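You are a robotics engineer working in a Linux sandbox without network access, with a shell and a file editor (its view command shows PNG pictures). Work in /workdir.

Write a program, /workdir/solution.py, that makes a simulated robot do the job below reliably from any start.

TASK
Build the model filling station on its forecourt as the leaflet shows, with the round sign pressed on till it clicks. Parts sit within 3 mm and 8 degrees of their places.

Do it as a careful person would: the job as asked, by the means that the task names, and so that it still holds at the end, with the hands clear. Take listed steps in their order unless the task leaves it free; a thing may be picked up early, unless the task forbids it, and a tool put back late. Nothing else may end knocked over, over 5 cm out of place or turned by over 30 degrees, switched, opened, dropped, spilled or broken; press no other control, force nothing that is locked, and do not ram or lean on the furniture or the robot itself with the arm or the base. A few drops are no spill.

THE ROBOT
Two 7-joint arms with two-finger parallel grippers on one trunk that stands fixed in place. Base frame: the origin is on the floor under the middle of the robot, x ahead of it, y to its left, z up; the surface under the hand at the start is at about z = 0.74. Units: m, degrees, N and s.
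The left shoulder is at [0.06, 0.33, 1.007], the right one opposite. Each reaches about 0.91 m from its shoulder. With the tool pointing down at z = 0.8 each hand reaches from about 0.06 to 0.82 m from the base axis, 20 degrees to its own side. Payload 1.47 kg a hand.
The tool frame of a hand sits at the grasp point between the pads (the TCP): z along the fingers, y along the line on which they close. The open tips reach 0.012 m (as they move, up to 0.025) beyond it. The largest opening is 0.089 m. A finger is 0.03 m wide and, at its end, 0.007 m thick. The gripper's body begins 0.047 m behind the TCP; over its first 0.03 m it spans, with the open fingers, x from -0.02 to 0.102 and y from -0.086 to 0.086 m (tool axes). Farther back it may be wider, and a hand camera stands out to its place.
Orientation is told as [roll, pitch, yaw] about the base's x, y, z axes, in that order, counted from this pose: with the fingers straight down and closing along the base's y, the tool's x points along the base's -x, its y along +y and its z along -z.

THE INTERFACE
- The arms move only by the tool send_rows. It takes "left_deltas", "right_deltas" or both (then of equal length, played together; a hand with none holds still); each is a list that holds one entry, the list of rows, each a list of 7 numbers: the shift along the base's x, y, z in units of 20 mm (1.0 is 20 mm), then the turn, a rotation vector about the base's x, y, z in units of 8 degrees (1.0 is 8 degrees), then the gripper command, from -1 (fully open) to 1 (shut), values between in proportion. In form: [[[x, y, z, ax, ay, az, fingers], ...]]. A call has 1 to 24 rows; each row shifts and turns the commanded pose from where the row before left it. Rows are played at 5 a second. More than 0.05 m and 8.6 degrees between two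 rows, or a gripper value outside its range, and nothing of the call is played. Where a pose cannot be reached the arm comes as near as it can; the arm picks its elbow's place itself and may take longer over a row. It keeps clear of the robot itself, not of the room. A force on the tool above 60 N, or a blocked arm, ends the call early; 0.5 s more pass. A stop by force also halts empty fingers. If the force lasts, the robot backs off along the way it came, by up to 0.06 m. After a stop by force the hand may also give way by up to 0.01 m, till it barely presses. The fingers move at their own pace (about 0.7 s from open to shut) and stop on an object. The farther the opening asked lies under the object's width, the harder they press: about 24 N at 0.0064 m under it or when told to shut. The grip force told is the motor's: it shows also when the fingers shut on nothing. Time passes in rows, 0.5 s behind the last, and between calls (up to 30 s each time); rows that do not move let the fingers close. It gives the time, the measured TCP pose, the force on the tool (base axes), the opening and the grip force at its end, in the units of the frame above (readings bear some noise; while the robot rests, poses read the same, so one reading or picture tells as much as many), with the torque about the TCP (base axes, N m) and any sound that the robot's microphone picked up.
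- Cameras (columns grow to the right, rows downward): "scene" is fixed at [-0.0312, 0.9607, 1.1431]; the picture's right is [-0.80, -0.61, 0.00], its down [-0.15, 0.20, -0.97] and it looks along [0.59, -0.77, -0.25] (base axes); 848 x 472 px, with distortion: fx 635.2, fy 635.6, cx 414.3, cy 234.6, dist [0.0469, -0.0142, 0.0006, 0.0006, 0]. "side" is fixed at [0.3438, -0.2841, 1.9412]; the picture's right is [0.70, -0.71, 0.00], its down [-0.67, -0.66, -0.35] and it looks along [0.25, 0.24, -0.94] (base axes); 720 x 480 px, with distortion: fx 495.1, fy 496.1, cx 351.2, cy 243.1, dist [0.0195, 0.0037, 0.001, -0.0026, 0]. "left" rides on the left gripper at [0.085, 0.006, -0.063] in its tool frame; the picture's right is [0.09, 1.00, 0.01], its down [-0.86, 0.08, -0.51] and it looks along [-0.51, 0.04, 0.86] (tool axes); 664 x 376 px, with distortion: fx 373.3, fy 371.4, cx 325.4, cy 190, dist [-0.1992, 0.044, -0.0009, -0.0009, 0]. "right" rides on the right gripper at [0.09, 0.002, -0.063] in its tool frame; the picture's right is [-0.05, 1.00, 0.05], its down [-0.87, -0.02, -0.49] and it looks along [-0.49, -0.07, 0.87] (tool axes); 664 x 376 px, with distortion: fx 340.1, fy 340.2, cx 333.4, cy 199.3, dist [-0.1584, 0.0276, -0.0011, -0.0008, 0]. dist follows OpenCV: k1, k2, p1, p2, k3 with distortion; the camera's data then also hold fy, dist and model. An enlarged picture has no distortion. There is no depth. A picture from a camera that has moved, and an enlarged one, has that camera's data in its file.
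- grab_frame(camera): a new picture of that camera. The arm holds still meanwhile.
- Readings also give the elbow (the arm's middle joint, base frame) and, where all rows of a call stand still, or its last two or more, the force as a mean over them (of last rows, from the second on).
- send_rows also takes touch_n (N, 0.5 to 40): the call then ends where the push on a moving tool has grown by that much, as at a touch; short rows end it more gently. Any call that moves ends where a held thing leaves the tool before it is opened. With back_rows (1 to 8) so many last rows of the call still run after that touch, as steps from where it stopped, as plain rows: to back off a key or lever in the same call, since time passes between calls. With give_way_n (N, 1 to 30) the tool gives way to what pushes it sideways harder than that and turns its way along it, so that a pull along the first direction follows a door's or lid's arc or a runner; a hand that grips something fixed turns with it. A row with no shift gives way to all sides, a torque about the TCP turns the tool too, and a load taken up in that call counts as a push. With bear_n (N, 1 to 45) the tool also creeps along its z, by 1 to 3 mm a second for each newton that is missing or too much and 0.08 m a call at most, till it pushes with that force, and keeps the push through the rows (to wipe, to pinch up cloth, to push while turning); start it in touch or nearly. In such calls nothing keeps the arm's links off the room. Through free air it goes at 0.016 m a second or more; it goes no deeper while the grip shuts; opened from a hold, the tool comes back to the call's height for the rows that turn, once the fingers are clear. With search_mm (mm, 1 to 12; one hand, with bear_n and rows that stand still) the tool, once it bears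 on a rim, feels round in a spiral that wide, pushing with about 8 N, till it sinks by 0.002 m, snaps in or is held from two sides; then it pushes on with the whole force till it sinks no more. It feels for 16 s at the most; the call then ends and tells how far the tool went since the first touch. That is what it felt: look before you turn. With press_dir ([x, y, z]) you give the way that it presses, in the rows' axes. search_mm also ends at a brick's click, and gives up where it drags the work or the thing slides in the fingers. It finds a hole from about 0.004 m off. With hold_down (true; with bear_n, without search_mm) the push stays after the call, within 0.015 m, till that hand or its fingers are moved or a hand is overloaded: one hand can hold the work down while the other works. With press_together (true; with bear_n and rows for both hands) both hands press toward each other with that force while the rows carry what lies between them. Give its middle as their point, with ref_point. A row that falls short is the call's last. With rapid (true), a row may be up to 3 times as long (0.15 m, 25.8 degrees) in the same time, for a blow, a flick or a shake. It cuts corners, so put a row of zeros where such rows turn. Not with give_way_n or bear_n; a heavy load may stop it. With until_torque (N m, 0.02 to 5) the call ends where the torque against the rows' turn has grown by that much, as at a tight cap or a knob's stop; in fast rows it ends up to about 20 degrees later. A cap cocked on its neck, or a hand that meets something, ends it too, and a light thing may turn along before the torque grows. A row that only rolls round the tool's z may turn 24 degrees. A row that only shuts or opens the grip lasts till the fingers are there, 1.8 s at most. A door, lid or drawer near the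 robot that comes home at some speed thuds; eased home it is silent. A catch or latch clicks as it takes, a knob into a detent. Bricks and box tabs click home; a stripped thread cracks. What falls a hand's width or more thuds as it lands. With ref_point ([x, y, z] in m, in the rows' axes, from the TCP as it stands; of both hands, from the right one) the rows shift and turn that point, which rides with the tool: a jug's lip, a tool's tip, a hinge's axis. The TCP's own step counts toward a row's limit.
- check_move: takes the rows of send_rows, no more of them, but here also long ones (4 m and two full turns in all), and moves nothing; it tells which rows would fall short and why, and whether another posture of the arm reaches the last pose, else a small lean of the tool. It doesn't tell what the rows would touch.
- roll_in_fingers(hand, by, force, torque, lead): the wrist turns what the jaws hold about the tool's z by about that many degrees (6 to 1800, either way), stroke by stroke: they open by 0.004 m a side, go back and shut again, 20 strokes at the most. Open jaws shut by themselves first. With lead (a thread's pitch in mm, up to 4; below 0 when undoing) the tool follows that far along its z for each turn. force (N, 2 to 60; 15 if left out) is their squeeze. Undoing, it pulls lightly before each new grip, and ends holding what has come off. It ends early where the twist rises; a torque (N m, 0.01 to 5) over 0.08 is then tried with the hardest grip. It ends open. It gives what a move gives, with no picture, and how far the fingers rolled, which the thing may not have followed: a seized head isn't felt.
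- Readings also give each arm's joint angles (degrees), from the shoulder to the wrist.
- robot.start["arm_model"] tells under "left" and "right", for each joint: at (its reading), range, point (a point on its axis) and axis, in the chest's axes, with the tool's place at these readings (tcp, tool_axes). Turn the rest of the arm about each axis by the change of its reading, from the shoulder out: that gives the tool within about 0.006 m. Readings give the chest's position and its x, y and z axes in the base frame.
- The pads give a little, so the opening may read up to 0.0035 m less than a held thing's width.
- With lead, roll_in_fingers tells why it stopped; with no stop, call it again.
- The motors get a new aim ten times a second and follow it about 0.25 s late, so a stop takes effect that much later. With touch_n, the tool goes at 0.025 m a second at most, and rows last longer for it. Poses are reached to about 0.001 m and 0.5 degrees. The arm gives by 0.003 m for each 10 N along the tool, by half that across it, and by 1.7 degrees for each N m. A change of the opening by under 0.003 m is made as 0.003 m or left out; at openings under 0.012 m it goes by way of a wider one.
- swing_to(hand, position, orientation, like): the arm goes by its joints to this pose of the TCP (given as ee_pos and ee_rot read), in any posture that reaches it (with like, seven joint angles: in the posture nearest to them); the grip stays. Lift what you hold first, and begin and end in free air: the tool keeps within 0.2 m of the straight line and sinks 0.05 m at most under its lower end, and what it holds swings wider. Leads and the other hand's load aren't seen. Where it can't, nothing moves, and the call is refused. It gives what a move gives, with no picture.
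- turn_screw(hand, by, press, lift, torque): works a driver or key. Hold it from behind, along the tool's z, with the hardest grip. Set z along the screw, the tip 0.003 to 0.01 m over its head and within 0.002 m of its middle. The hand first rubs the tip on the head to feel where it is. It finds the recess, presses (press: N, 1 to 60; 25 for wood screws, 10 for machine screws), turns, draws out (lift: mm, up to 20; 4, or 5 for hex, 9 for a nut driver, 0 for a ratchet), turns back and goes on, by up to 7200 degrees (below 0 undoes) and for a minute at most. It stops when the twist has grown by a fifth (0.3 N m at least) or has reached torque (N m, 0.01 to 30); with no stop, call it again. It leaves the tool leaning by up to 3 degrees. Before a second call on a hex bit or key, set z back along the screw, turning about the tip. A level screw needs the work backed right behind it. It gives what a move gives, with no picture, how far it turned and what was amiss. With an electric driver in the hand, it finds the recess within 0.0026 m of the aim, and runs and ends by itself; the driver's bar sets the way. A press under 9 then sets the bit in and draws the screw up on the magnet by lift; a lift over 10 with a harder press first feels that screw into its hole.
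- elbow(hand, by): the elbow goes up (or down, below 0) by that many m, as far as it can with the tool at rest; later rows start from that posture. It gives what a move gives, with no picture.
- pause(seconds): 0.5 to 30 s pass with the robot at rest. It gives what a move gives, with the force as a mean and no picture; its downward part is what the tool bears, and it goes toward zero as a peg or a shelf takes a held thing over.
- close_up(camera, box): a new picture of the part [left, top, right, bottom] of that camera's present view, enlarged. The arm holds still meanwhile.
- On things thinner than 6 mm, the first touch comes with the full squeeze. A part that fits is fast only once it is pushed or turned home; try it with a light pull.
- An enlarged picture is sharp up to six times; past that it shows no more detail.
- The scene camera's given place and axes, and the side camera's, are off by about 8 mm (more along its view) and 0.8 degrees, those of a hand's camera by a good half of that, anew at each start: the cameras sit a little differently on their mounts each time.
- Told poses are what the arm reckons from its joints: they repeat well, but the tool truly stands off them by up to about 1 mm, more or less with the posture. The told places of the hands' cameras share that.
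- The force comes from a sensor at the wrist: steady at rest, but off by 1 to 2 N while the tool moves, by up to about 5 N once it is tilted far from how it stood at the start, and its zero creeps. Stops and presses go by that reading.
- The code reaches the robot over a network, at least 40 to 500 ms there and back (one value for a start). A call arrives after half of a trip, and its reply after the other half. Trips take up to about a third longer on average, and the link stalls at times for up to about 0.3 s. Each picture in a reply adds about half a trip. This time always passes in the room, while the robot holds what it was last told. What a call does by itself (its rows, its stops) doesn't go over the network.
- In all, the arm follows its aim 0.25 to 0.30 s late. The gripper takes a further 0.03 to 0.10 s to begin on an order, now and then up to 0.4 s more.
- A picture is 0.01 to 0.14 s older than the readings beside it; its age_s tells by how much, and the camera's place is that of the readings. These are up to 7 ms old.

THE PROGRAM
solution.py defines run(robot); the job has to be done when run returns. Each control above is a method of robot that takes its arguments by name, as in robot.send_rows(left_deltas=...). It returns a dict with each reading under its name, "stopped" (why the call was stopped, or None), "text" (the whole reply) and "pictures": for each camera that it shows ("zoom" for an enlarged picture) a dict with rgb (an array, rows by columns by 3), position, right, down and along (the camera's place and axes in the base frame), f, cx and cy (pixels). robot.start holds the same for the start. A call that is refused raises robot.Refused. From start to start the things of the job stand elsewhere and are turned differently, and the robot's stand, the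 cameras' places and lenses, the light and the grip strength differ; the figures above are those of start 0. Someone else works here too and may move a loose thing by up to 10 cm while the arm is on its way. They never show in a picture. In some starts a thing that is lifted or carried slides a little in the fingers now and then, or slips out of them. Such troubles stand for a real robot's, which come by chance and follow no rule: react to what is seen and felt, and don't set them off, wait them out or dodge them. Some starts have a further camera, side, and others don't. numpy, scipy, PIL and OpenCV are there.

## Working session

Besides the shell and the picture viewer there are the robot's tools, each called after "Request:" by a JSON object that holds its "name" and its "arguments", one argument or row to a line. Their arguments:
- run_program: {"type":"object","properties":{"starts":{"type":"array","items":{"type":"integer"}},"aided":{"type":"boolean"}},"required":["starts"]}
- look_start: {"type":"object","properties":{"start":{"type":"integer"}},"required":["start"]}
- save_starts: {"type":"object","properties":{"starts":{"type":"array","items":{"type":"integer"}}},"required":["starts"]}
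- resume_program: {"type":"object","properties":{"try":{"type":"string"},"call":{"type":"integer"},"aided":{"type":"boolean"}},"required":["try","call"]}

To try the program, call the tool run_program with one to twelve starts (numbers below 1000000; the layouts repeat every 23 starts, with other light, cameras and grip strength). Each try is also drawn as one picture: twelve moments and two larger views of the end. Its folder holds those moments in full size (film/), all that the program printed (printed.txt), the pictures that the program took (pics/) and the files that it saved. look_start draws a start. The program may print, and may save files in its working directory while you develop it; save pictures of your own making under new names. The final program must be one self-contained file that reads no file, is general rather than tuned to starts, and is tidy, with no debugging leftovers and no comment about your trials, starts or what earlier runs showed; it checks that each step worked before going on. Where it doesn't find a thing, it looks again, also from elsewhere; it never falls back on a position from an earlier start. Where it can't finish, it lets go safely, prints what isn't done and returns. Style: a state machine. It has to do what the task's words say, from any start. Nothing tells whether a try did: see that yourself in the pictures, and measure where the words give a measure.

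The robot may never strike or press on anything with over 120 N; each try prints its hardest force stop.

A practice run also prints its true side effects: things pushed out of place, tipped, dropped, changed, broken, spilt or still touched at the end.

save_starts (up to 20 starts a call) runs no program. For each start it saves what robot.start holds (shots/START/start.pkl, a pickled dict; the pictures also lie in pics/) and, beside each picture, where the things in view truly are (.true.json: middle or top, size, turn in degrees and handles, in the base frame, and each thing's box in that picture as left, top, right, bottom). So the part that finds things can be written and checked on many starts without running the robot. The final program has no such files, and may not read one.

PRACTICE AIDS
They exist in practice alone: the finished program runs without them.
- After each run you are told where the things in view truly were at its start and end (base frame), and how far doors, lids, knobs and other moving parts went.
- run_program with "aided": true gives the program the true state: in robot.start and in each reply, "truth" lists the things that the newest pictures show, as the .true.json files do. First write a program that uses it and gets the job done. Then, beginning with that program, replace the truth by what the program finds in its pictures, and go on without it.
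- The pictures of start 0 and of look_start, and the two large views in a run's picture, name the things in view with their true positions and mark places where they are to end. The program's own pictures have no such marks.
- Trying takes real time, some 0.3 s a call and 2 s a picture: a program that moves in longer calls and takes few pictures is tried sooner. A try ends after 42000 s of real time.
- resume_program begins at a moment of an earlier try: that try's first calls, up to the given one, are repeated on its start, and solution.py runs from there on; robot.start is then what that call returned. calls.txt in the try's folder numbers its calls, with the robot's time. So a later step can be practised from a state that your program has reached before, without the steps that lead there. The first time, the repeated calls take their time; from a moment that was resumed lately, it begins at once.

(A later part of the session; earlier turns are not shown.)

```bash
cd /workdir && cat src/g_job.py
```

```text
# ---------------------------------------------------------------------------- the job

MOST_SETBACKS = 20
MOST_TRIES = 9  # at one step of the leaflet
DOWNWARD = [0, 0, -1]
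# How far from its known place the working hand's camera, and the other one, may show the station.
DRIFTS = (1.2, 1.2, 0.4, 0.01, 0.01, 0.3), (2, 2, 1.5, 0.15, 0.15, 0.6)


class Builder:
    """The state machine: each state does one step of the job and returns the next state."""

    def __init__(self, robot):
        self.robot = robot
        self.arms = [Arm(robot, "left"), Arm(robot, "right")]
        self.scene = self.planner = self.plan = None
        self.doubted = np.full(3, np.inf)  # where a part last seemed to have been moved from
        self.overview = []
        self.setbacks, self.misses, self.presses, self.tries = 0, 0, 0, dict.fromkeys(STEPS, 0)

    def run(self):
        state = self.unfold
        while state:
            try:
                state = state()
            except (Trouble, self.robot.Refused) as trouble:
                print(f"{state.__name__}: {trouble}")
                self.setbacks += 1
                fallbacks = {self.give_up: self.finish, self.finish: None}
                state = fallbacks.get(state, self.recover if self.setbacks <= MOST_SETBACKS else self.give_up)
        undone = [step.shape.name for step in STEPS if not self.scene or step not in self.scene.built]
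        undone += ["click of the sign"] * (not self.clicked)
        print("Not done: " + ", ".join(undone) if undone else "The filling station is built.")

    @property
    def clicked(self):
        return any(arm.heard_click for arm in self.arms)

    # ---- moving and looking

    def other(self, arm):
        return self.arms[arm is self.arms[0]]

    def nearest(self, point):
        return min(self.arms, key=lambda arm: norm(arm.shoulder - point))

    def surroundings(self, arm):
        if self.scene is None:
            return np.concatenate([[box((200, 2000), 2000, (0, TABLE_HEIGHT + 275))], self.other(arm).boxes])
        return np.concatenate([self.scene.obstacles(), self.scene.clutter, self.scene.floor, self.other(arm).boxes])

    def travel(self, arm, goal):
        arm.drive(arm.route(goal, arm.riding, self.surroundings(arm)))

    def park(self, arm):
        if max(apart(arm.tool, arm.home)) > 10:
            self.travel(arm, arm.home)

    def look(self, arm, points, count, distances, earlier=(), spread=45, twist=0.0, enlarged=False):
        """Up to so many views of the points from different sides."""
        other, views = self.other(arm), []
        withdrawn = pose(rotate(other.tool, origin(HOVER))) @ other.boxes
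        obstacles = np.concatenate([self.surroundings(arm), grown(other.boxes, 30), grown(withdrawn, 15)])
        blockers = np.concatenate([self.scene.obstacles(), other.boxes])
        blockers = blockers[[not inside(points.mean(0)[None], piece[None])[0] for piece in blockers]]
        for _ in range(count):
            cameras = [*earlier, *(view.camera for view in views)]
            route = viewpoint_route(arm, points, distances, obstacles, self.scene.crowded, blockers, cameras, spread, twist)
            if route is not None:
                arm.drive(route)
                views.append(arm.picture(points, enlarged))
        return views

    def look_alone(self, arm, points, count, distances, **options):
        self.park(self.other(arm))
        views = self.look(arm, points, count, distances, **options)
        if len(views) < 2:
            raise Trouble("there is no place to look from")
        return views

    def look_over_station(self):
        """Views of the station, by which it is placed anew and rid of the parts that are not in their places."""
        scene = self.scene
        points = carry(scene.station.place, lattice([-110, 0, 120], [-70, 0, 70], [110]))
        views = self.look_alone(self.nearest(points.mean(0)), points - 70 * Z, 4, (300, 350, 400), spread=60)
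        scene.relocate(views)
        scene.audit(views)
        return views

    # ---- getting to know the scene

    def unfold(self):
        for arm in self.arms:
            arm.move(pose(Z * max(0, origin(arm.home)[2] - origin(arm.tool)[2])) @ arm.tool)
        for arm in self.arms:
            arm.unfold()
        return self.orient

    def orient(self):
        """Finds the forecourt, its board and the leaflet from high above."""
        self.overview = []
        for arm in self.arms:
            self.park(self.other(arm))
            side = np.sign(arm.shoulder[1])
            for at, roll in (((530, 220 * side, 1280), 90 * side - 90), ((600, 130 * side, 1260), -90)):
                at = at + min(self.setbacks, 1) * RANDOM.uniform((-70, -30, 0), (0, 30, 0))
                self.travel(arm, pose(at, roll * Z) @ spin(X, 180) @ inv(arm.mount))
                self.overview.append(arm.picture(np.array([[at[0], at[1], TABLE_HEIGHT]])))
        self.scene = Scene(self.overview)
        return self.calibrate

    def calibrate(self):
        """Works out from views of the forecourt how each hand's camera truly sits, and its white."""
        station, places = self.scene.station, []
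        top = lattice([-140, 0, 140], [-85, 85], [6])
        for arm in self.arms[::-1]:
            views = self.look_alone(arm, carry(station.place, top), 4, (260, 320, 380), spread=55, twist=0.4)
            places.append(calibrated(arm, station, views))
            self.overview += views
        station.place = levelled(stepped(places[0], step_between(*places) / 2))
        self.scene.set_around(self.overview)
        self.planner = Planner(self.arms, self.scene)
        return self.survey

    def survey(self):
        """Looks over the whole board and the table in front of it."""
        scene, views = self.scene, []
        spots = [(-265, 100), (-265, -120), (265, 100), (265, -120)]
        if self.setbacks:
            views = self.look_over_station()
            spots = spots + RANDOM.uniform(-60, 60, (4, 2))
        patches = [carry(scene.station.place, lattice([x - 60, x, x + 60], [y - 60, y, y + 60], [20])) for x, y in spots]
        for points in sorted(patches, key=lambda points: self.nearest(points.mean(0)).side):
            views += self.look_alone(self.nearest(points.mean(0)), points, 3, (260, 320, 380))
        scene.review(views)
        for alike in KINDS:
            scene.recheck(alike, views)
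        if self.setbacks and scene.missing():
            scene.review(views, scene.missing())
        if self.overview:
            scene.map_clutter(views, self.overview)
            self.overview = []
        return self.choose

    # ---- one step of the leaflet

    def choose(self):
        """Has a close look at the next part and its neighbours, and plans how to take it."""
        scene = self.scene
        step = next((step for step in STEPS if step not in scene.built), None)
        if any(done.clicks for done in scene.built) and not self.clicked and self.presses < 2:
            return self.press
        if step is None:
            return self.inspect
        self.tries[step] += 1
        if self.tries[step] > MOST_TRIES:
            return self.give_up
        for looked in (False, True):
            things = [thing for thing in scene.loose if thing.shape is step.shape]
            if not things:
                raise Trouble(f"the {step.shape.name} is not to be seen")
            if not looked:
                points = carry(things[0].place, step.shape.spots[:30, 0] + step.shape.spots[:30, 1])
                scene.review(self.look_alone(self.nearest(things[0].middle), points, 3, (210, 260, 320, 400)), [step.shape])
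        self.plan = self.planner.plan(step)
        return self.approach

    def approach(self):
        """Brings the open hand over the part, and makes sure that it is still there."""
        arm, thing = self.plan.arm, self.plan.thing
        self.park(self.other(arm))
        arm.grip(opened(self.plan.width))
        self.travel(arm, self.plan.take @ HOVER)
        views, others = [arm.picture(thing.middle[None])], self.scene.obstacles(thing)
        if sightings(thing.shape, thing.place, views, others):
            score, place = locate(thing.shape, thing.place, views, (2, 2, 0.3, 0.2, 0.2, 2), others)
            distance, angle = apart(place, thing.place)
            if score > 0.45 * thing.score and distance < 4 and angle < 7:
                thing.place = place
            elif norm(thing.middle - self.doubted) > 3:
                self.doubted = thing.middle
                return self.choose
        return self.take

    def take(self):
        plan, arm, thing = self.plan, self.plan.arm, self.plan.thing
        arm.move(plan.take @ HOVER)
        if not arm.move(plan.take, 4, touch_n=4) and apart(arm.tool, plan.take)[0] > 2.5:
            raise Trouble(f"the hand met something on its way to the {thing.shape.name}")
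        arm.settle(plan.take, 0.7)
        arm.grip(0)
        if not -4 < arm.width - plan.width < 8:
            raise Trouble(f"the {thing.shape.name} is not between the fingers")
        self.scene.loose.remove(thing)
        self.hold(plan.grasp @ leaning(plan.lean / 2, plan.width))
        self.misses = 0
        if plan.step.clicks:
            self.presses, self.arms[0].heard_click, self.arms[1].heard_click = 0, False, False
        if not arm.move(LIFT @ arm.tool, 4):
            raise Trouble(arm.stopped)
        return self.bring

    def hold(self, grasp):
        """Notes how the part sits in the fingers, if it is still there."""
        plan = self.plan
        plan.arm.load = NO_BOXES
        if plan.arm.width < 3.5:
            raise Trouble(f"the {plan.thing.shape.name} has slipped out")
        plan.grasp, plan.width = grasp, plan.arm.width
        plan.arm.load = inv(grasp) @ plan.thing.shape.solids

    @property
    def carried(self):
        """The pose of the held part."""
        return self.plan.arm.tool @ inv(self.plan.grasp)

    def offset(self):
        """Where the leading corner of the held part is, counted from where it belongs."""
        step = self.plan.step
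        return carry(inv(self.scene.goal(step)) @ self.carried, step.corner)[0] - step.corner

    def tool_at(self, outward, height, lean=1.0):
        """Where the tool is with the held part on its way into its seat."""
        step = self.plan.step
        return self.scene.goal(step) @ step.entering(outward, height, lean) @ self.plan.grasp

    def bring(self):
        self.park(self.other(self.plan.arm))
        self.travel(self.plan.arm, self.tool_at(10, self.plan.step.depth + WAITING))
        return self.aim

    def second_view(self, earlier):
        """What the free hand sees of the held part and of the station under it."""
        step, helper = self.plan.step, self.other(self.plan.arm)
        part = carry(self.carried, step.shape.spots[:40, 0] + step.shape.spots[:40, 1])
        around = (origin(step.goal) + lattice([-90, 0, 90], [-70, 0, 70], [0])).clip((-150, -95, 6), (150, 95, 6))
        points = np.concatenate([part, carry(self.scene.station.place, around)])
        return self.look(helper, points, 1, (280, 350, 430), [earlier], 70, enlarged=True)

    def register(self, views):
        """Makes the views agree on the station, as the first of them places it."""
        station, others = self.scene.station, np.concatenate([self.plan.arm.boxes, boxes_of(self.scene.loose)])
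        found = [locate(station.shape, station.place, [view], slack, others) for view, slack in zip(views, DRIFTS)]
        if max(score for score, _ in found) < RECOGNISED:
            raise Trouble("the forecourt is not where it was")
        if found[0][0] > SURE:
            station.place = levelled(found[0][1])
        for view, (score, seen) in zip(views[1:], found[1:]):
            if score > RECOGNISED:
                view.told = station.place @ inv(seen) @ view.told
        return station.shape, station.place, DRIFTS[0], others, pose(origin(self.scene.goal(self.plan.step)))

    def find_in_hand(self, views):
        """Where the views show the held part, even if it has slid or turned in the fingers or is back to front."""
        plan, arm, shape = self.plan, self.plan.arm, self.plan.thing.shape
        others = np.concatenate([self.scene.obstacles(), arm.tool @ arm.hand(arm.width + 2)])
        pads, play = arm.tool @ pose((fingertip(arm.width) - 8) * Z), shape.play + abs(plan.lean) / 2

        def fit(slide, turn, guess=self.carried):
            slack = (slide, 0.5, slide, play, 1.5 * slide, play)
            score, place = locate(shape, varied(guess, np.r_[0, 0, 0, turn * Y], pads), views, slack, others, pads)
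            return score * (1 - 0.02 * slide - 0.002 * abs(turn)), place

        found = [fit(1.5, 0), fit(7, 0)]
        if len(shape.twins) == 1:
            found.append(fit(7, 0, self.carried @ spin(Z, 180)))
        if max(score for score, _ in found) < SURE:
            found += [fit(7, turn) for turn in range(-75, 76, 15)]
        score, place = max(found, key=lambda pair: pair[0])
        if score < GLIMPSED:
            raise Trouble(f"the {shape.name} is not to be seen in the hand")
        return shape, place, (1, 0.3, 1, play, 1, play), others, pads

    def aim(self):
        """Measures how the part sits in the fingers and where its seat is."""
        plan, arm, scene = self.plan, self.plan.arm, self.scene
        self.hold(plan.grasp)
        views = [arm.picture(origin(scene.goal(plan.step))[None])]
        views += self.second_view(views[0].camera)
        if plan.step in STEPS:
            station, place = reconcile([self.register(views), self.find_in_hand(views)], views)
            scene.station.place = levelled(station)
        else:
            place, = reconcile([self.find_in_hand(views)], views)
        self.hold(inv(place) @ arm.tool)
        distance, angle = apart(place, self.tool_at(10, plan.step.depth + WAITING) @ inv(plan.grasp))
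        if distance < 7 and angle < 4:
            return self.lean_in if any(plan.step.lead) else self.lower
        if not self.planner.puts(plan, arm.tool):
            self.plan = self.planner.aside(plan)
        return self.bring

    def steer(self, outward, height, **options):
        """Brings the held part to this point of its way in, as exactly as the joints allow."""
        arm, tool = self.plan.arm, self.tool_at(outward, height)
        if arm.move(tool, 1.5, 1.5, **options):
            arm.settle(tool, 0.45, carry(inv(self.plan.grasp), self.plan.step.corner))

    def sink(self, height, force, stride=1.0):
        """Lowers the held part to this height over its place, or till it bears with this force."""
        arm = self.plan.arm
        if self.offset()[2] > height:
            arm.move(pose((height - self.offset()[2]) * Z) @ arm.tool, stride, touch_n=force)
        self.hold(self.plan.grasp)

    def lean_in(self):
        """Dips one corner into the socket, slides it home and stands the part up."""
        arm, step = self.plan.arm, self.plan.step
        arm.move(self.tool_at(6, step.depth + 2.5), 4, 2)
        self.steer(-1.4 - 0.5 * self.misses, step.depth + 2.5, touch_n=2.5)
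        self.sink(step.depth - 3, 2, 0.7)
        for beyond in (0.8, 1.6, 2.4):
            slide = rotate(self.scene.goal(step), (beyond * step.side - self.offset()) * [1, 1, 0])
            arm.follow(pose(np.outer(np.minimum(np.arange(1, 14) / 10, 1), slide)) @ arm.tool,
                       bear_n=3, give_way_n=2, press_dir=DOWNWARD)
            if self.offset()[2] < step.depth - 4.5:
                across = rotate(self.scene.goal(step), self.offset().clip(-1, 1) * np.abs(step.side))
                arm.move(pose(across) @ self.tool_at(0, self.offset()[2] + 0.5, lean=0), swing=1.5)
                return self.seat
        return self.missed

    def lower(self):
        self.steer(0, self.plan.step.depth + 3, touch_n=4)
        return self.seat

    def seat(self):
        """Presses the part down, giving way to the sides, till it is at the bottom of its seat."""
        arm, step = self.plan.arm, self.plan.step
        self.sink(-3 if step.depth else -12, 3.5)
        if self.offset()[2] > 1.3 and step.depth:
            arm.follow(np.tile(arm.tool, (8, 1, 1)), bear_n=7, give_way_n=1.5, press_dir=DOWNWARD)
        if self.offset()[2] > step.proud and step.depth:
            return self.missed
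        return self.let_go

    def missed(self):
        """Draws the part out again, to aim anew or to take it with another grasp."""
        arm, step = self.plan.arm, self.plan.step
        arm.move(pose(Z * (step.depth + WAITING - self.offset()[2])) @ arm.tool, 3)
        arm.move(self.tool_at(10, step.depth + WAITING), 4, 2)
        self.misses += 1
        if self.misses < 3:
            return self.aim
        self.plan = self.planner.aside(self.plan)
        return self.bring

    def let_go(self):
        arm, thing = self.plan.arm, self.plan.thing
        arm.grip(opened(self.plan.width))
        arm.load = NO_BOXES
        arm.move(arm.tool @ HOVER, 5)
        if self.plan.step in STEPS:
            return self.check
        thing.place = self.scene.goal(self.plan.step)
        self.scene.loose.insert(0, thing)
        return self.choose

    def check(self):
        """Makes sure that the part stands in its place."""
        arm, step, scene, helper = self.plan.arm, self.plan.step, self.scene, self.other(self.plan.arm)
        views = [arm.picture(origin(scene.goal(step))[None])]
        if max(apart(helper.tool, helper.home)) > 10:
            views.append(helper.picture(corners(grown(scene.goal(step) @ step.shape.solids, 45)), True))
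        self.register(views)
        placed, _ = scene.examine(step, views, arm.boxes)
        scene.set_built(scene.built + [step])
        return self.choose if placed else self.inspect

    def press(self):
        """Presses on the top of the sign with shut fingers, ever harder, till it clicks."""
        step = next(step for step in STEPS if step.clicks)
        top = carry(self.scene.goal(step), step.shape.corners[:, 2].max() * Z)[0]
        arm, tool = self.planner.pressing(top)
        self.park(self.other(arm))
        arm.grip(0)
        self.travel(arm, tool)
        arm.settle(tool, 0.6)
        arm.move(pose(-18 * Z) @ arm.tool, 1.5, touch_n=3)
        if origin(tool)[2] - origin(arm.tool)[2] > 16:
            raise Trouble("the sign is not on its pole")

        def bear(force):
            back = (origin(tool) - origin(arm.tool)) * [1, 1, 0]  # the arm bends aside under the load
            arm.follow(pose(np.linspace(0, back, 9)[1:]) @ arm.tool, bear_n=force, press_dir=DOWNWARD)

        self.presses += 1
        for force in (6, 10, 14, 18, 23, 28, 34, 40, 45):
            bear(force)
            if self.clicked:
                break
        for force in np.linspace(force, 1, force // 8 + 2)[1:]:
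            bear(float(force))
        arm.move(pose(25 * Z) @ arm.tool, 4)
        if not self.clicked:
            raise Trouble("the sign does not click")
        return self.choose

    def inspect(self):
        """Looks whether the parts that were built in are still in their places."""
        self.look_over_station()
        return self.finish if len(self.scene.built) == len(STEPS) else self.choose

    def finish(self):
        for arm in self.arms:
            self.withdraw(arm)

    # ---- when something goes wrong

    def withdraw(self, arm):
        """Opens the fingers and goes home, backing out first if the hand is hemmed in."""
        if arm.command == 1:
            arm.grip(opened(arm.width))
        for back in (arm.tool @ HOVER, pose(60 * Z) @ arm.tool @ HOVER):
            if not arm.route(arm.home, arm.riding, self.surroundings(arm)):
                arm.move(back, 5, touch_n=8)
        self.park(arm)

    def recover(self):
        """Gets the hands clear and looks at everything anew; a part that is still held is measured again."""
        if self.planner is None:
            self.scene = None
            return self.orient
        if self.plan and len(self.plan.arm.load):
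            self.plan.arm.move(pose(8 * Z) @ self.plan.arm.tool, 3)
            if self.plan.arm.width > 3.5:
                return self.aim
            self.plan.arm.load = NO_BOXES
        for arm in sorted(self.arms, key=lambda arm: -origin(arm.tool)[2]):
            self.withdraw(arm)
        return self.survey

    def give_up(self):
        """Sets down what is still held."""
        if self.plan and len(self.plan.arm.load):
            with contextlib.suppress(Trouble, self.robot.Refused):
                self.plan = self.planner.aside(self.plan)
                self.bring()
            self.plan.arm.move(pose(-300 * Z) @ self.plan.arm.tool, 3, touch_n=3.5)
        return self.finish


def run(robot):
    Builder(robot).run()
```

```bash
cd /workdir && cat src/e_scene.py src/f_plan.py
```

```text
# ---------------------------------------------------------------------------- the scene

TABLE_HEIGHT = 740.0  # roughly; the pictures tell it exactly
GLIMPSED = 0.16  # likeness from which a thing counts as seen where it is expected
RECOGNISED = 0.27  # from which it counts as seen anywhere
SURE = 0.42  # and from which no better match is sought
AT_REST = (2.5, 2.5, 1.5, 2, 2, 5)  # slack of a part that rests where it was found

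# Shapes that may be taken for each other, in the order of seeking: large and colourful ones first.
KINDS = [list(alike) for _, alike in itertools.groupby(
    sorted(dict.fromkeys(step.shape for step in STEPS), key=lambda shape: (len(set(shape.channels)) == 1, -shape.radius)),
    lambda shape: shape.radius)]


@dataclass(eq=False)
class Thing:
    shape: Shape
    place: np.ndarray
    score: float = 1.0  # how well it fitted the pictures

    @property
    def boxes(self):
        return self.place @ self.shape.solids

    @property
    def middle(self):
        return carry(self.place, self.shape.middle)[0]


def boxes_of(things):
    return np.concatenate([NO_BOXES] + [thing.boxes for thing in things])


def sighted(shape, guess, views, others):
    """The part that rests near the guess; a strip that goes on beyond its ends does not count as one."""
    score, place = locate(shape, guess, views, AT_REST, others)
    extent = np.ptp(shape.corners, axis=0)
    beyond = place @ pose(np.outer([1, -1], extent * (extent == extent.max())))
    return Thing(shape, place, score - np.clip(likeness(shape, beyond, views) - 0.1, 0, None).max())


def find(shape, views, guesses, slack):
    """The level thing of this shape near one of the guesses."""
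    found = [locate(shape, place, views, slack, NO_BOXES) for place in guesses]
    score, place = max(found, key=lambda pair: pair[0], default=(0, None))
    if score < RECOGNISED:
        raise Trouble(f"the {shape.name} is not to be seen")
    return Thing(shape, levelled(place))


def calibrated(arm, station, views):
    """Corrects the arm's camera by these views of the forecourt, and tells where they put it."""
    shape, place = station.shape, station.place
    seen = [max((locate(shape, place, [view], (spread, spread, spread, 0.7, 0.7, 1.5), NO_BOXES)
                 for spread in (5, 9, 14)), key=lambda pair: pair[0])[1] for view in views]
    for tolerance in (2, 0.4, 0.2):
        matches = [match_edges(shape, where, view, 0.8, NO_BOXES) for where, view in zip(seen, views)]
        cameras = np.array([view.camera for view in views])

        def errors(steps):
            return misfits(stepped(place, steps[:6]), cameras @ pose(steps[6:9], steps[9:]), matches)

        steps = least_errors(errors, np.zeros(12), (20, 20, 20, 0.01, 0.01, 5, 10, 10, 10, 2, 2, 2), tolerance)
        place, arm.correction = stepped(place, steps[:6]), arm.correction @ pose(steps[6:9], steps[9:])
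        seen = [place] * len(views)
    if np.median([likeness(shape, place[None], [view], NO_BOXES) for view in views]) < 0.5:
        arm.correction = BASE
        raise Trouble(f"the views of the {arm.side} camera do not agree")
    plaster = carry(place, lattice(np.arange(50, 140, 5), np.arange(-40, 20, 5), [0]))
    pixels = [np.int32(view.pixels(carry(inv(view.camera), plaster))).clip(0, view.size - 1) for view in views]
    white = np.median(np.concatenate([view.rgb[at[:, 1], at[:, 0]] for view, at in zip(views, pixels)]), axis=0)
    arm.gains = white.mean() / white
    return place


class Scene:
    """What stands where: the station as far as it is built, the loose parts and everything else."""

    def __init__(self, overview):
        shape = forecourt()
        table = lattice(np.arange(200, 1150, 8), np.arange(-750, 750, 8), [TABLE_HEIGHT + 8])
        self.station = find(shape, overview, search(shape, overview, table, [Z], NO_BOXES, 8), (10, 10, 12, 1, 1, 3))
        self.built, self.loose = [], []
        self.set_around(overview)

    def set_around(self, overview):
        """Places the board under the forecourt, and the leaflet somewhere behind the board."""
        self.table = self.station.place @ pose((0, 30, -24))  # under the middle of the board
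        self.board = self.table @ box(350, 160, (0, 8))[None]
        behind = pose(lattice(np.arange(-500, 500, 12), np.arange(130, 260, 12), [0]))
        places = (self.table @ behind[:, None] @ spin(Z, [-10, 0, 10])).reshape(-1, 4, 4)
        shape = leaflet()
        self.leaflet = find(shape, overview, places[likeliest(shape, places, overview, 150, 5)], (8, 8, 0.001, 0.001, 0.001, 1))
        self.clutter = self.crowded

    @property
    def floor(self):
        return np.concatenate([self.board, [self.table @ box(800, 500, (-40, 0))]])

    @property
    def crowded(self):
        """The layer over the table in which there may be things that were not seen."""
        return self.table @ box(900, 700, (0, 130))[None]

    def obstacles(self, *without):
        things = [thing for thing in (self.station, self.leaflet, *self.loose) if thing not in without]
        return boxes_of(things)

    def ground(self, points):
        """The points, let down onto the forecourt, the board or the table."""
        points = points * [1, 1, 0] + origin(self.table)[2] * Z
        for surface, height in ((self.board, 8), (self.station.boxes[:1], 16)):
            points[inside(points + Z, surface), 2] += height
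        return points

    def area(self, pitch):
        """Ground points wherever a part can be."""
        return self.ground(carry(self.table, lattice(np.arange(-540, 540, pitch), np.arange(-380, 260, pitch), [0])))

    def goal(self, step):
        return self.station.place @ step.goal

    def set_built(self, steps):
        self.built, self.station.shape = steps, forecourt()
        for step in steps:
            self.station.shape.join(step.shape, step.goal, marked=all(step.lead))
        self.station.shape.finished()

    def relocate(self, views):
        """Places the station anew, wherever on the board it has got to."""
        station, bare = self.station, forecourt()
        score, place = locate(station.shape, station.place, views, (6, 6, 0.3, 0.01, 0.01, 3), NO_BOXES)
        if score < SURE:
            board = self.area(6) * [1, 1, 0] + (origin(self.table)[2] + 8) * Z
            guesses = [place, *search(bare, views, board, [Z], NO_BOXES, 6)]
            place = find(station.shape, views, guesses, (8, 8, 0.3, 0.01, 0.01, 3)).place
        station.place = levelled(place)

    def built_boxes(self, without):
        return boxes_of(Thing(step.shape, self.goal(step)) for step in self.built if step is not without)

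    def examine(self, step, views, others):
        """Whether the views allow that the part of this step is in its place, and the part as they show it there."""
        others = np.concatenate([others, self.station.boxes[:2], self.built_boxes(step), boxes_of(self.loose)])
        ideal = Thing(step.shape, self.goal(step))
        seated, adrift = (Thing(step.shape, *locate(step.shape, ideal.place, views, slack, others)[::-1])
                          for slack in ((0.7, 0.7, 0.7, 0.7, 0.7, 1), (3, 3, 4, 3, 3, 4)))
        seen = adrift if adrift.score > seated.score + 0.1 else seated
        off = rotate(inv(ideal.place), seen.middle - ideal.middle)
        if any(step.lead) and not all(step.lead):
            off[0] /= 3  # along its groove, the next walls push it into place
        astray = (norm(off) > 2.7 or apart(seen.place, ideal.place)[1] > 6) and seen.score > RECOGNISED
        absent = seen.score < GLIMPSED and sightings(step.shape, ideal.place, views, others)
        return not (astray or absent), seen

    def audit(self, views):
        """Strikes off the uppermost built parts that are not in their places, and counts in lost ones that are."""
        for step in STEPS[::-1]:
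            middle = Thing(step.shape, self.goal(step)).middle
            covered = hidden(middle + 500 * Z, middle[None], self.built_boxes(step))[0]
            if step in self.built and not covered:
                placed, seen = self.examine(step, views, NO_BOXES)
                if not placed:
                    self.set_built([other for other in self.built if other is not step])
                    self.loose += [seen] * (seen.score > RECOGNISED)
            elif step not in self.built and step.shape in self.missing():
                placed, seen = self.examine(step, views, NO_BOXES)
                if placed and seen.score > RECOGNISED:
                    self.set_built(self.built + [step])

    def missing(self):
        """The shapes of the parts that are neither built in nor known to lie somewhere."""
        shapes = [step.shape for step in STEPS if step not in self.built]
        for thing in self.loose:
            shapes.remove(thing.shape)
        return shapes

    def settle_on(self, alike, rivals):
        """Takes the rivals that fit best for the parts of these shapes, as far as they leave each other room."""
        self.loose = [thing for thing in self.loose if thing.shape not in alike]
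        for thing in sorted(rivals, key=lambda thing: -thing.score):
            if (thing.score > RECOGNISED and thing.shape in self.missing()
                    and clearance(thing.boxes[None], self.obstacles())[0] > -3):
                self.loose.append(thing)

    def recheck(self, alike, views, wanted=()):
        """Places the known parts of these shapes anew, if the views show them well or they are wanted."""
        rivals = []
        for thing in (thing for thing in self.loose if thing.shape in alike):
            others = self.obstacles(thing)
            if sightings(thing.shape, thing.place, views, others) < 2:
                rivals.append(thing)
                continue
            seen = [sighted(shape, varied(thing.place, np.r_[0, 0, 0, turn * Z], pose(thing.middle)), views, others)
                    for shape in alike for turn in (0, 90, 180, 270)[:4 // len(shape.twins)]]
            faint = GLIMPSED < max(one.score for one in seen) < min(thing.score, SURE)
            rivals += [thing] if faint and thing.shape not in wanted else seen
        self.settle_on(alike, rivals)

    def seek(self, alike, views, ground, ups, sure):
        """Searches for the parts of these shapes that are missing or fit worse than this."""
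        rivals = [thing for thing in self.loose if thing.shape in alike]
        doubtful = [thing for thing in rivals if thing.score < sure]
        others = self.obstacles(*doubtful)
        for shape, level in itertools.product(alike, np.unique(ground[:, 2])):
            if shape in self.missing() + [thing.shape for thing in doubtful]:
                rivals += [sighted(shape, place, views, others)
                           for place in search(shape, views, ground[ground[:, 2] == level], shape.ups[ups], others)]
        self.settle_on(alike, rivals)

    def review(self, views, wanted=()):
        """Checks the known parts and seeks the others; the wanted ones also in unusual places and postures."""
        ground = self.area(3)
        beside = ground[ground[:, 2] < origin(self.table)[2] + 12]
        for alike in KINDS:
            self.recheck(alike, views, wanted)
            self.seek(alike, views, beside, slice(alike[0].usual), SURE)
        for alike in KINDS:
            if set(alike) & set(wanted):
                self.seek(alike, views, ground, slice(None), 0)

    def map_clutter(self, views, overview):
        """Finds the wooden holders on the board, and what lies heaped on the table around it."""
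        known = grown(self.obstacles(), 4)
        cells = self.area(5)
        cells = cells[inside(cells - Z, grown(self.board, [-8, -8, 0]))] + 7 * Z
        share, count = colour_share(views, cells, [CHANNEL["wood"]])
        holders = pose(cells[(share > 0.45) & (count >= 2) & ~inside(cells, known)]) @ box(3.5, 3.5, (-7, 5))

        cells = np.concatenate([self.area(30), carry(self.table, lattice(np.arange(-540, 150, 30), [280, 310, 340, 370], [0]))])
        cells = cells[~inside(cells + Z, grown(np.concatenate([self.board, known]), 20))]
        heights, standing = np.zeros(len(cells)), np.ones(len(cells), bool)
        for height in (10, 40, 70, 100):
            standing &= colour_share([*views, *overview], cells + height * Z, [CHANNEL["table"], CHANNEL["grey"]])[0] < 0.3
            heights[standing] = height + 25
        heaps = [pose(cell) @ box(20, 20, (0, height)) for cell, height in zip(cells, heights) if height]
        self.clutter = np.array([*holders, *heaps]).reshape(-1, 4, 4)


# ---------------------------------------------------------------------------- planning

OPENING = 10.0  # how much wider than the part the fingers open
HOVER = pose(-60 * Z)  # from a grasp back to where the hand waits and looks
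LIFT = pose(22 * Z)  # frees a part from its holder
WAITING = 16.0  # height over the rim of its seat at which a held part is measured
LEANS = {0: 40, 5: 15, 12: 10, 19: 7}  # sideways leans for a longer reach, and how deep the pads may then grip


def leaning(lean, widths):
    """Leans the tool sideways about its fingertips."""
    tips = np.multiply.outer(fingertip(widths) - 4, Z)
    return pose(tips, lean * X) @ pose(-tips)


def opened(width):
    return min(width + OPENING, WIDE_OPEN)


class Grasps:
    """The ways to hold a shape: the tool's poses in its frame, their widths, depths and merits."""

    def __init__(self, shape, shell):
        turns = (spin(Y, np.arange(0, 360, 10))[:, None] @ spin(Z, [0, 180])).reshape(-1, 1, 4, 4)
        self.shell, found = shell, []
        for hold, width in shape.holds:
            tip = fingertip(width)
            shifts = pose(lattice([-11, 0, 11], [0], np.array([0, 3, 6, 9, 16, 27]) - tip))
            tools = (hold @ turns @ shifts).reshape(-1, 4, 4)
            hand = np.concatenate([finger_boxes(width + 3), grown(shell, 3)])
            tools = tools[clearance(tools[:, None] @ hand, shape.solids, 1.0) > 0.3]
            pad = lattice(np.arange(-14, 15, 2), [width / 2 - 1.5], tip - np.arange(1, 40, 2))
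            touching = inside(carry(tools, pad).reshape(-1, 3), shape.solids).reshape(len(tools), -1)
            depths = (touching * (tip - pad[:, 2])).max(1)
            merits = 2.5 * np.sqrt(touching.mean(1)) + 0.005 * hold[2, 3] - 0.01 * abs(hold[0, 3])
            found.append([column[touching.mean(1) > 0.03] for column in (tools, width + 0 * depths, depths, merits)])
        self.tools, self.widths, self.depths, self.merits = (np.concatenate(column) for column in zip(*found))

    def hands(self, chosen):
        """Boxes that the hand takes up as it opens from these grasps, in the tool frame."""
        widths, which = np.unique(self.widths[chosen], return_inverse=True)
        return np.array([np.concatenate([finger_boxes(width)[::5], finger_boxes(opened(width)), self.shell])
                         for width in widths])[which]


@dataclass
class Plan:
    """Which arm takes which thing how, and where it puts it."""
    arm: Arm
    thing: Thing
    step: Step
    grasp: np.ndarray  # the tool's pose in the thing's frame
    width: float
    lean: float

    @property
    def take(self):
        return self.thing.place @ self.grasp @ leaning(self.lean, self.width)


class Planner:
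    """Finds a grasp that works where a part lies and where it belongs, or a place to regrip it."""

    def __init__(self, arms, scene):
        self.arms, self.scene = arms, scene
        shell = np.concatenate([arms[0].shell, arms[1].shell[-2:-1]])
        self.grasps = {shape: Grasps(shape, shell) for shape in dict.fromkeys(step.shape for step in STEPS)}

    def obstacles(self, thing):
        return np.concatenate([self.scene.obstacles(thing), self.scene.clutter])

    def rate(self, thing, places, chosen, lean=0):
        """How good the chosen grasps are with the thing at these places, by arm, place and grasp."""
        grasps, obstacles = self.grasps[thing.shape], self.obstacles(thing)
        tools = places[:, None] @ grasps.tools[chosen] @ leaning(lean, grasps.widths[chosen])
        tilts = angle_between(tools[..., :3, 2], -Z)
        scores = np.full((2, *tilts.shape), -np.inf)
        where = np.argwhere((tilts < 95) & (grasps.depths[chosen] <= LEANS[abs(lean)]))
        for batch in np.array_split(where, len(where) // 600 + 1) if len(where) else ():
            hands = tools[batch[:, 0], batch[:, 1], None] @ grasps.hands(chosen[batch[:, 1]])
            aloft = clearance(hands, self.scene.floor, 2.0) > 1.5
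            gaps = clearance(hands[aloft], obstacles, 10.0)
            place, grasp = batch[aloft][gaps > 2].T
            for index, arm in enumerate(self.arms) if len(place) else ():
                joints, reached = arm.solve(tools[place, grasp])
                links = arm.body(tools[place, grasp], joints, NO_BOXES)
                reached &= clearance(links, np.concatenate([self.scene.floor, self.scene.leaflet.boxes]), 9.0) > 8
                ease = np.minimum(joints - arm.limits[:, 0], arm.limits[:, 1] - joints).min(1).clip(max=30) / 30
                camera_tilt = angle_between((tools[place, grasp] @ arm.mount)[:, :3, 2], -Z)
                score = 0.2 * gaps[gaps > 2] + ease - tilts[place, grasp] / 90 - camera_tilt / 120
                scores[index, place, grasp] = np.where(reached, score, -np.inf)
        return scores

    def takes(self, plan):
        """Whether the open hand can get to the part and lift it."""
        arm, thing, take = plan.arm, plan.thing, plan.take
        obstacles, hand = np.concatenate([self.obstacles(thing), self.scene.floor]), arm.hand(opened(plan.width))
        everything = np.concatenate([obstacles, thing.boxes])
        return (arm.passes(np.array([take, *line(take, take @ HOVER, 12)]), hand, everything)
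                and arm.passes(line(take, LIFT @ take, 12), hand, obstacles)
                and clearance((LIFT @ thing.boxes)[None], obstacles)[0] > -2
                and arm.route(take @ HOVER, hand, everything, start=arm.home) is not None)

    def puts(self, plan, start):
        """Whether the hand can bring the part from this pose of the tool to its place, and leave it there."""
        arm, step, grasp, goal = plan.arm, plan.step, plan.grasp, self.scene.goal(plan.step)
        obstacles, shut = np.concatenate([self.obstacles(plan.thing), self.scene.floor]), arm.hand(plan.width)
        tools = goal @ np.array([step.entering(10, step.depth + WAITING), step.entering(0, step.depth), BASE]) @ grasp
        loaded = np.concatenate([shut, inv(grasp) @ step.shape.solids])
        return (arm.passes(tools, shut, obstacles)
                and arm.passes(line(tools[-1] @ HOVER, tools[-1], 12), arm.hand(opened(plan.width)), obstacles)
                and arm.route(tools[0], loaded, obstacles, start=start) is not None)

    def best(self, thing, scores, steps, chosen, lean):
        """The best plan that works; scores go by arm, twin, step and chosen grasp."""
        grasps, place = self.grasps[thing.shape], thing.place
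        scores = scores + RANDOM.normal(0, 0.05, scores.shape)
        for _ in range(40):
            if scores.max() == -np.inf:
                break
            arm, twin, step, grasp = np.unravel_index(scores.argmax(), scores.shape)
            thing.place = place @ thing.shape.twins[twin]
            tool = grasps.tools[chosen[grasp]]
            plan = Plan(self.arms[arm], thing, steps[step], tool, grasps.widths[chosen[grasp]], lean)
            if self.takes(plan) and self.puts(plan, LIFT @ plan.take):
                return plan
            scores[arm, twin, step] -= 0.6 * (apart(grasps.tools[chosen], tool)[1] < 15)
            scores[arm, twin, step, grasp] = -np.inf
        thing.place = place
        return None

    def resting_places(self, thing):
        """Steps that put the thing down on the emptiest spots of the board."""
        scene = self.scene
        spots = scene.area(20)
        spots = spots[inside(spots - Z, grown(scene.board, [-25, -25, 0]))]
        rests = np.array([thing.shape.resting(up) for up in thing.shape.ups if up[2] >= 0])
        places = (pose(spots)[:, None, None] @ spin(Z, np.arange(0, 360, 30))[:, None] @ rests).reshape(-1, 4, 4)
        room = clearance(places[:, None] @ thing.shape.solids, self.obstacles(thing), 45.0)
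        feet = carry(places, thing.shape.corners) * [1, 1, 0] + (origin(scene.table)[2] + 4) * Z
        room[~inside(feet.reshape(-1, 3), grown(scene.board, 5)).reshape(len(places), -1).all(1)] = 0
        distance = np.min([norm(origin(places) - arm.shoulder, axis=1) for arm in self.arms], axis=0)
        merit = np.where(room > 12, room - 0.1 * distance + RANDOM.normal(0, 8, len(room)), -np.inf)
        merit = merit.reshape(len(spots), -1)
        order = np.argsort(-merit, axis=0)[:4] * merit.shape[1] + np.arange(merit.shape[1])
        return [Step(thing.shape, inv(scene.station.place) @ places[index], 0)
                for index in order.flat if merit.flat[index] > -np.inf]

    def direct(self, thing, step, taking, putting, lean):
        return self.best(thing, (taking + putting)[:, :, None], [step], np.arange(taking.shape[-1]), lean)

    def staged(self, thing, step, taking, putting, lean):
        """A plan that sets the thing down where it can be taken in a way that suits the step."""
        merits, rests = self.grasps[step.shape].merits, self.resting_places(thing)
        if not rests:
            return None
        places = np.array([self.scene.goal(rest) for rest in rests])
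        first, second = (np.argsort(-scores + RANDOM.normal(0, spread, len(merits)))[:80]
                         for scores, spread in ((taking.max((0, 1)) + merits, 0.5), (putting.max((0, 1)), 0.8)))
        onward = (self.rate(thing, places, second) + putting[:, :, second]).max((0, 2))
        down = self.rate(thing, places, first) + merits[first] + onward.clip(min=-5)[:, None]
        return self.best(thing, taking[:, :, None, first] + down[:, None], rests, first, lean)

    def plan(self, step):
        """A plan that builds in a part for this step, or else one that lays it ready for that."""
        merits = self.grasps[step.shape].merits
        every = np.arange(len(merits))
        things = [thing for thing in self.scene.loose if thing.shape is step.shape]
        putting = {thing: self.rate(thing, self.scene.goal(step)[None], every) + merits for thing in things}
        things = [thing for thing in things if putting[thing].max() > -np.inf]
        for way, size in [(self.direct, 0), (self.direct, 5), *itertools.product([self.staged], LEANS)]:
            options = [(self.rate(thing, thing.place @ step.shape.twins, every, lean), thing, lean)
                       for thing in things for lean in {size, -size}]
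            for taking, thing, lean in sorted(options, key=lambda option: -(option[0] + merits).max()):
                plan = taking.max() > -np.inf and way(thing, step, taking, putting[thing], lean)
                if plan:
                    return plan
        raise Trouble(f"there is no way to bring the {step.shape.name} to its place")

    def aside(self, plan):
        """The plan, changed so that it sets the held part down on the board."""
        def tilt(rest):
            return angle_between((self.scene.goal(rest) @ plan.grasp)[:3, 2], -Z).round(-1)

        for rest in sorted(self.resting_places(plan.thing), key=tilt):
            if self.puts(replace(plan, step=rest), plan.arm.tool):
                return replace(plan, step=rest)
        raise Trouble(f"there is no place to set the {plan.thing.shape.name} down")

    def pressing(self, point):
        """An arm, and a pose as upright as may be with its shut fingertips just over this point."""
        obstacles = np.concatenate([self.obstacles(None), self.scene.floor])
        for tilt, arm in itertools.product(range(0, 41, 5), self.arms):
            outward = unit((point - arm.shoulder) * [1, 1, 0])
            for roll in (0, 90, -90, 45, -45, 135, -135):
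                bearing = np.degrees(np.arctan2(outward[1], outward[0])) + roll
                tool = pose(point + 10 * Z, tilt * np.cross(outward, Z)) @ spin(Z, bearing) @ spin(X, 180)
                tool = tool @ pose(-fingertip(0) * Z)
                joints, reached = arm.solve(pose(np.outer([-30, 0, 25], Z)) @ tool)
                if reached.all() and joints[:, 3].min() > 45 and arm.route(tool, arm.hand(0), obstacles, arm.home):
                    return arm, tool
        raise Trouble("no hand gets over the sign")


def viewpoint_route(arm, points, distances, obstacles, keep_out, blockers, earlier, spread, twist):
    """A route to a camera pose that shows the points from another side than the earlier ones, or None."""
    middle = points.mean(0)
    tips = [(0, 0), *itertools.product((16, 30, 44, 58), range(0, 360, 30))]
    sides = np.array([spin(Z, bearing) @ spin(Y, tip) for tip, bearing in tips])
    eyes = (pose(middle) @ sides[:, None] @ pose(np.outer(distances, Z))).reshape(-1, 4, 4)
    covered = np.repeat([hidden(eye, points, blockers).mean() for eye in origin(eyes)], 8)
    cameras = (eyes[:, None] @ spin(Z, np.arange(0, 360, 45)) @ DOWN).reshape(-1, 4, 4)
    cost = (70 * covered + 0.08 * norm(origin(cameras) - middle, axis=1) + RANDOM.normal(0, 2, len(cameras))
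            + 0.3 * np.abs(angle_between(cameras[:, :3, 2], -Z) - 28))
    if earlier:
        cost -= angle_between(cameras[:, None, :3, 2], np.array(earlier)[:, :3, 2]).min(1).clip(max=spread)
        cost -= twist * apart(cameras[:, None], np.array(earlier))[1].min(1).clip(max=120)
    tools = cameras @ inv(arm.mount)
    upright = (angle_between(tools[:, :3, 2], -Z) < 70) & (clearance(tools[:, None] @ arm.riding, keep_out, 21.0) > 20)
    tools, cost = tools[upright], cost[upright]
    joints, reached = arm.solve(tools)
    order = np.argsort(cost + 0.1 * np.abs(joints - arm.joints).max(1) + 0.5 * (45 - joints[:, 3]).clip(0))
    order = order[reached[order]][:100]
    order = order[clearance(arm.body(tools[order], joints[order], arm.riding), obstacles) > 25]
    routes = (arm.route(tool, arm.riding, obstacles) for tool in tools[order[:8]])
    return next((route for route in routes if route is not None), None)
```

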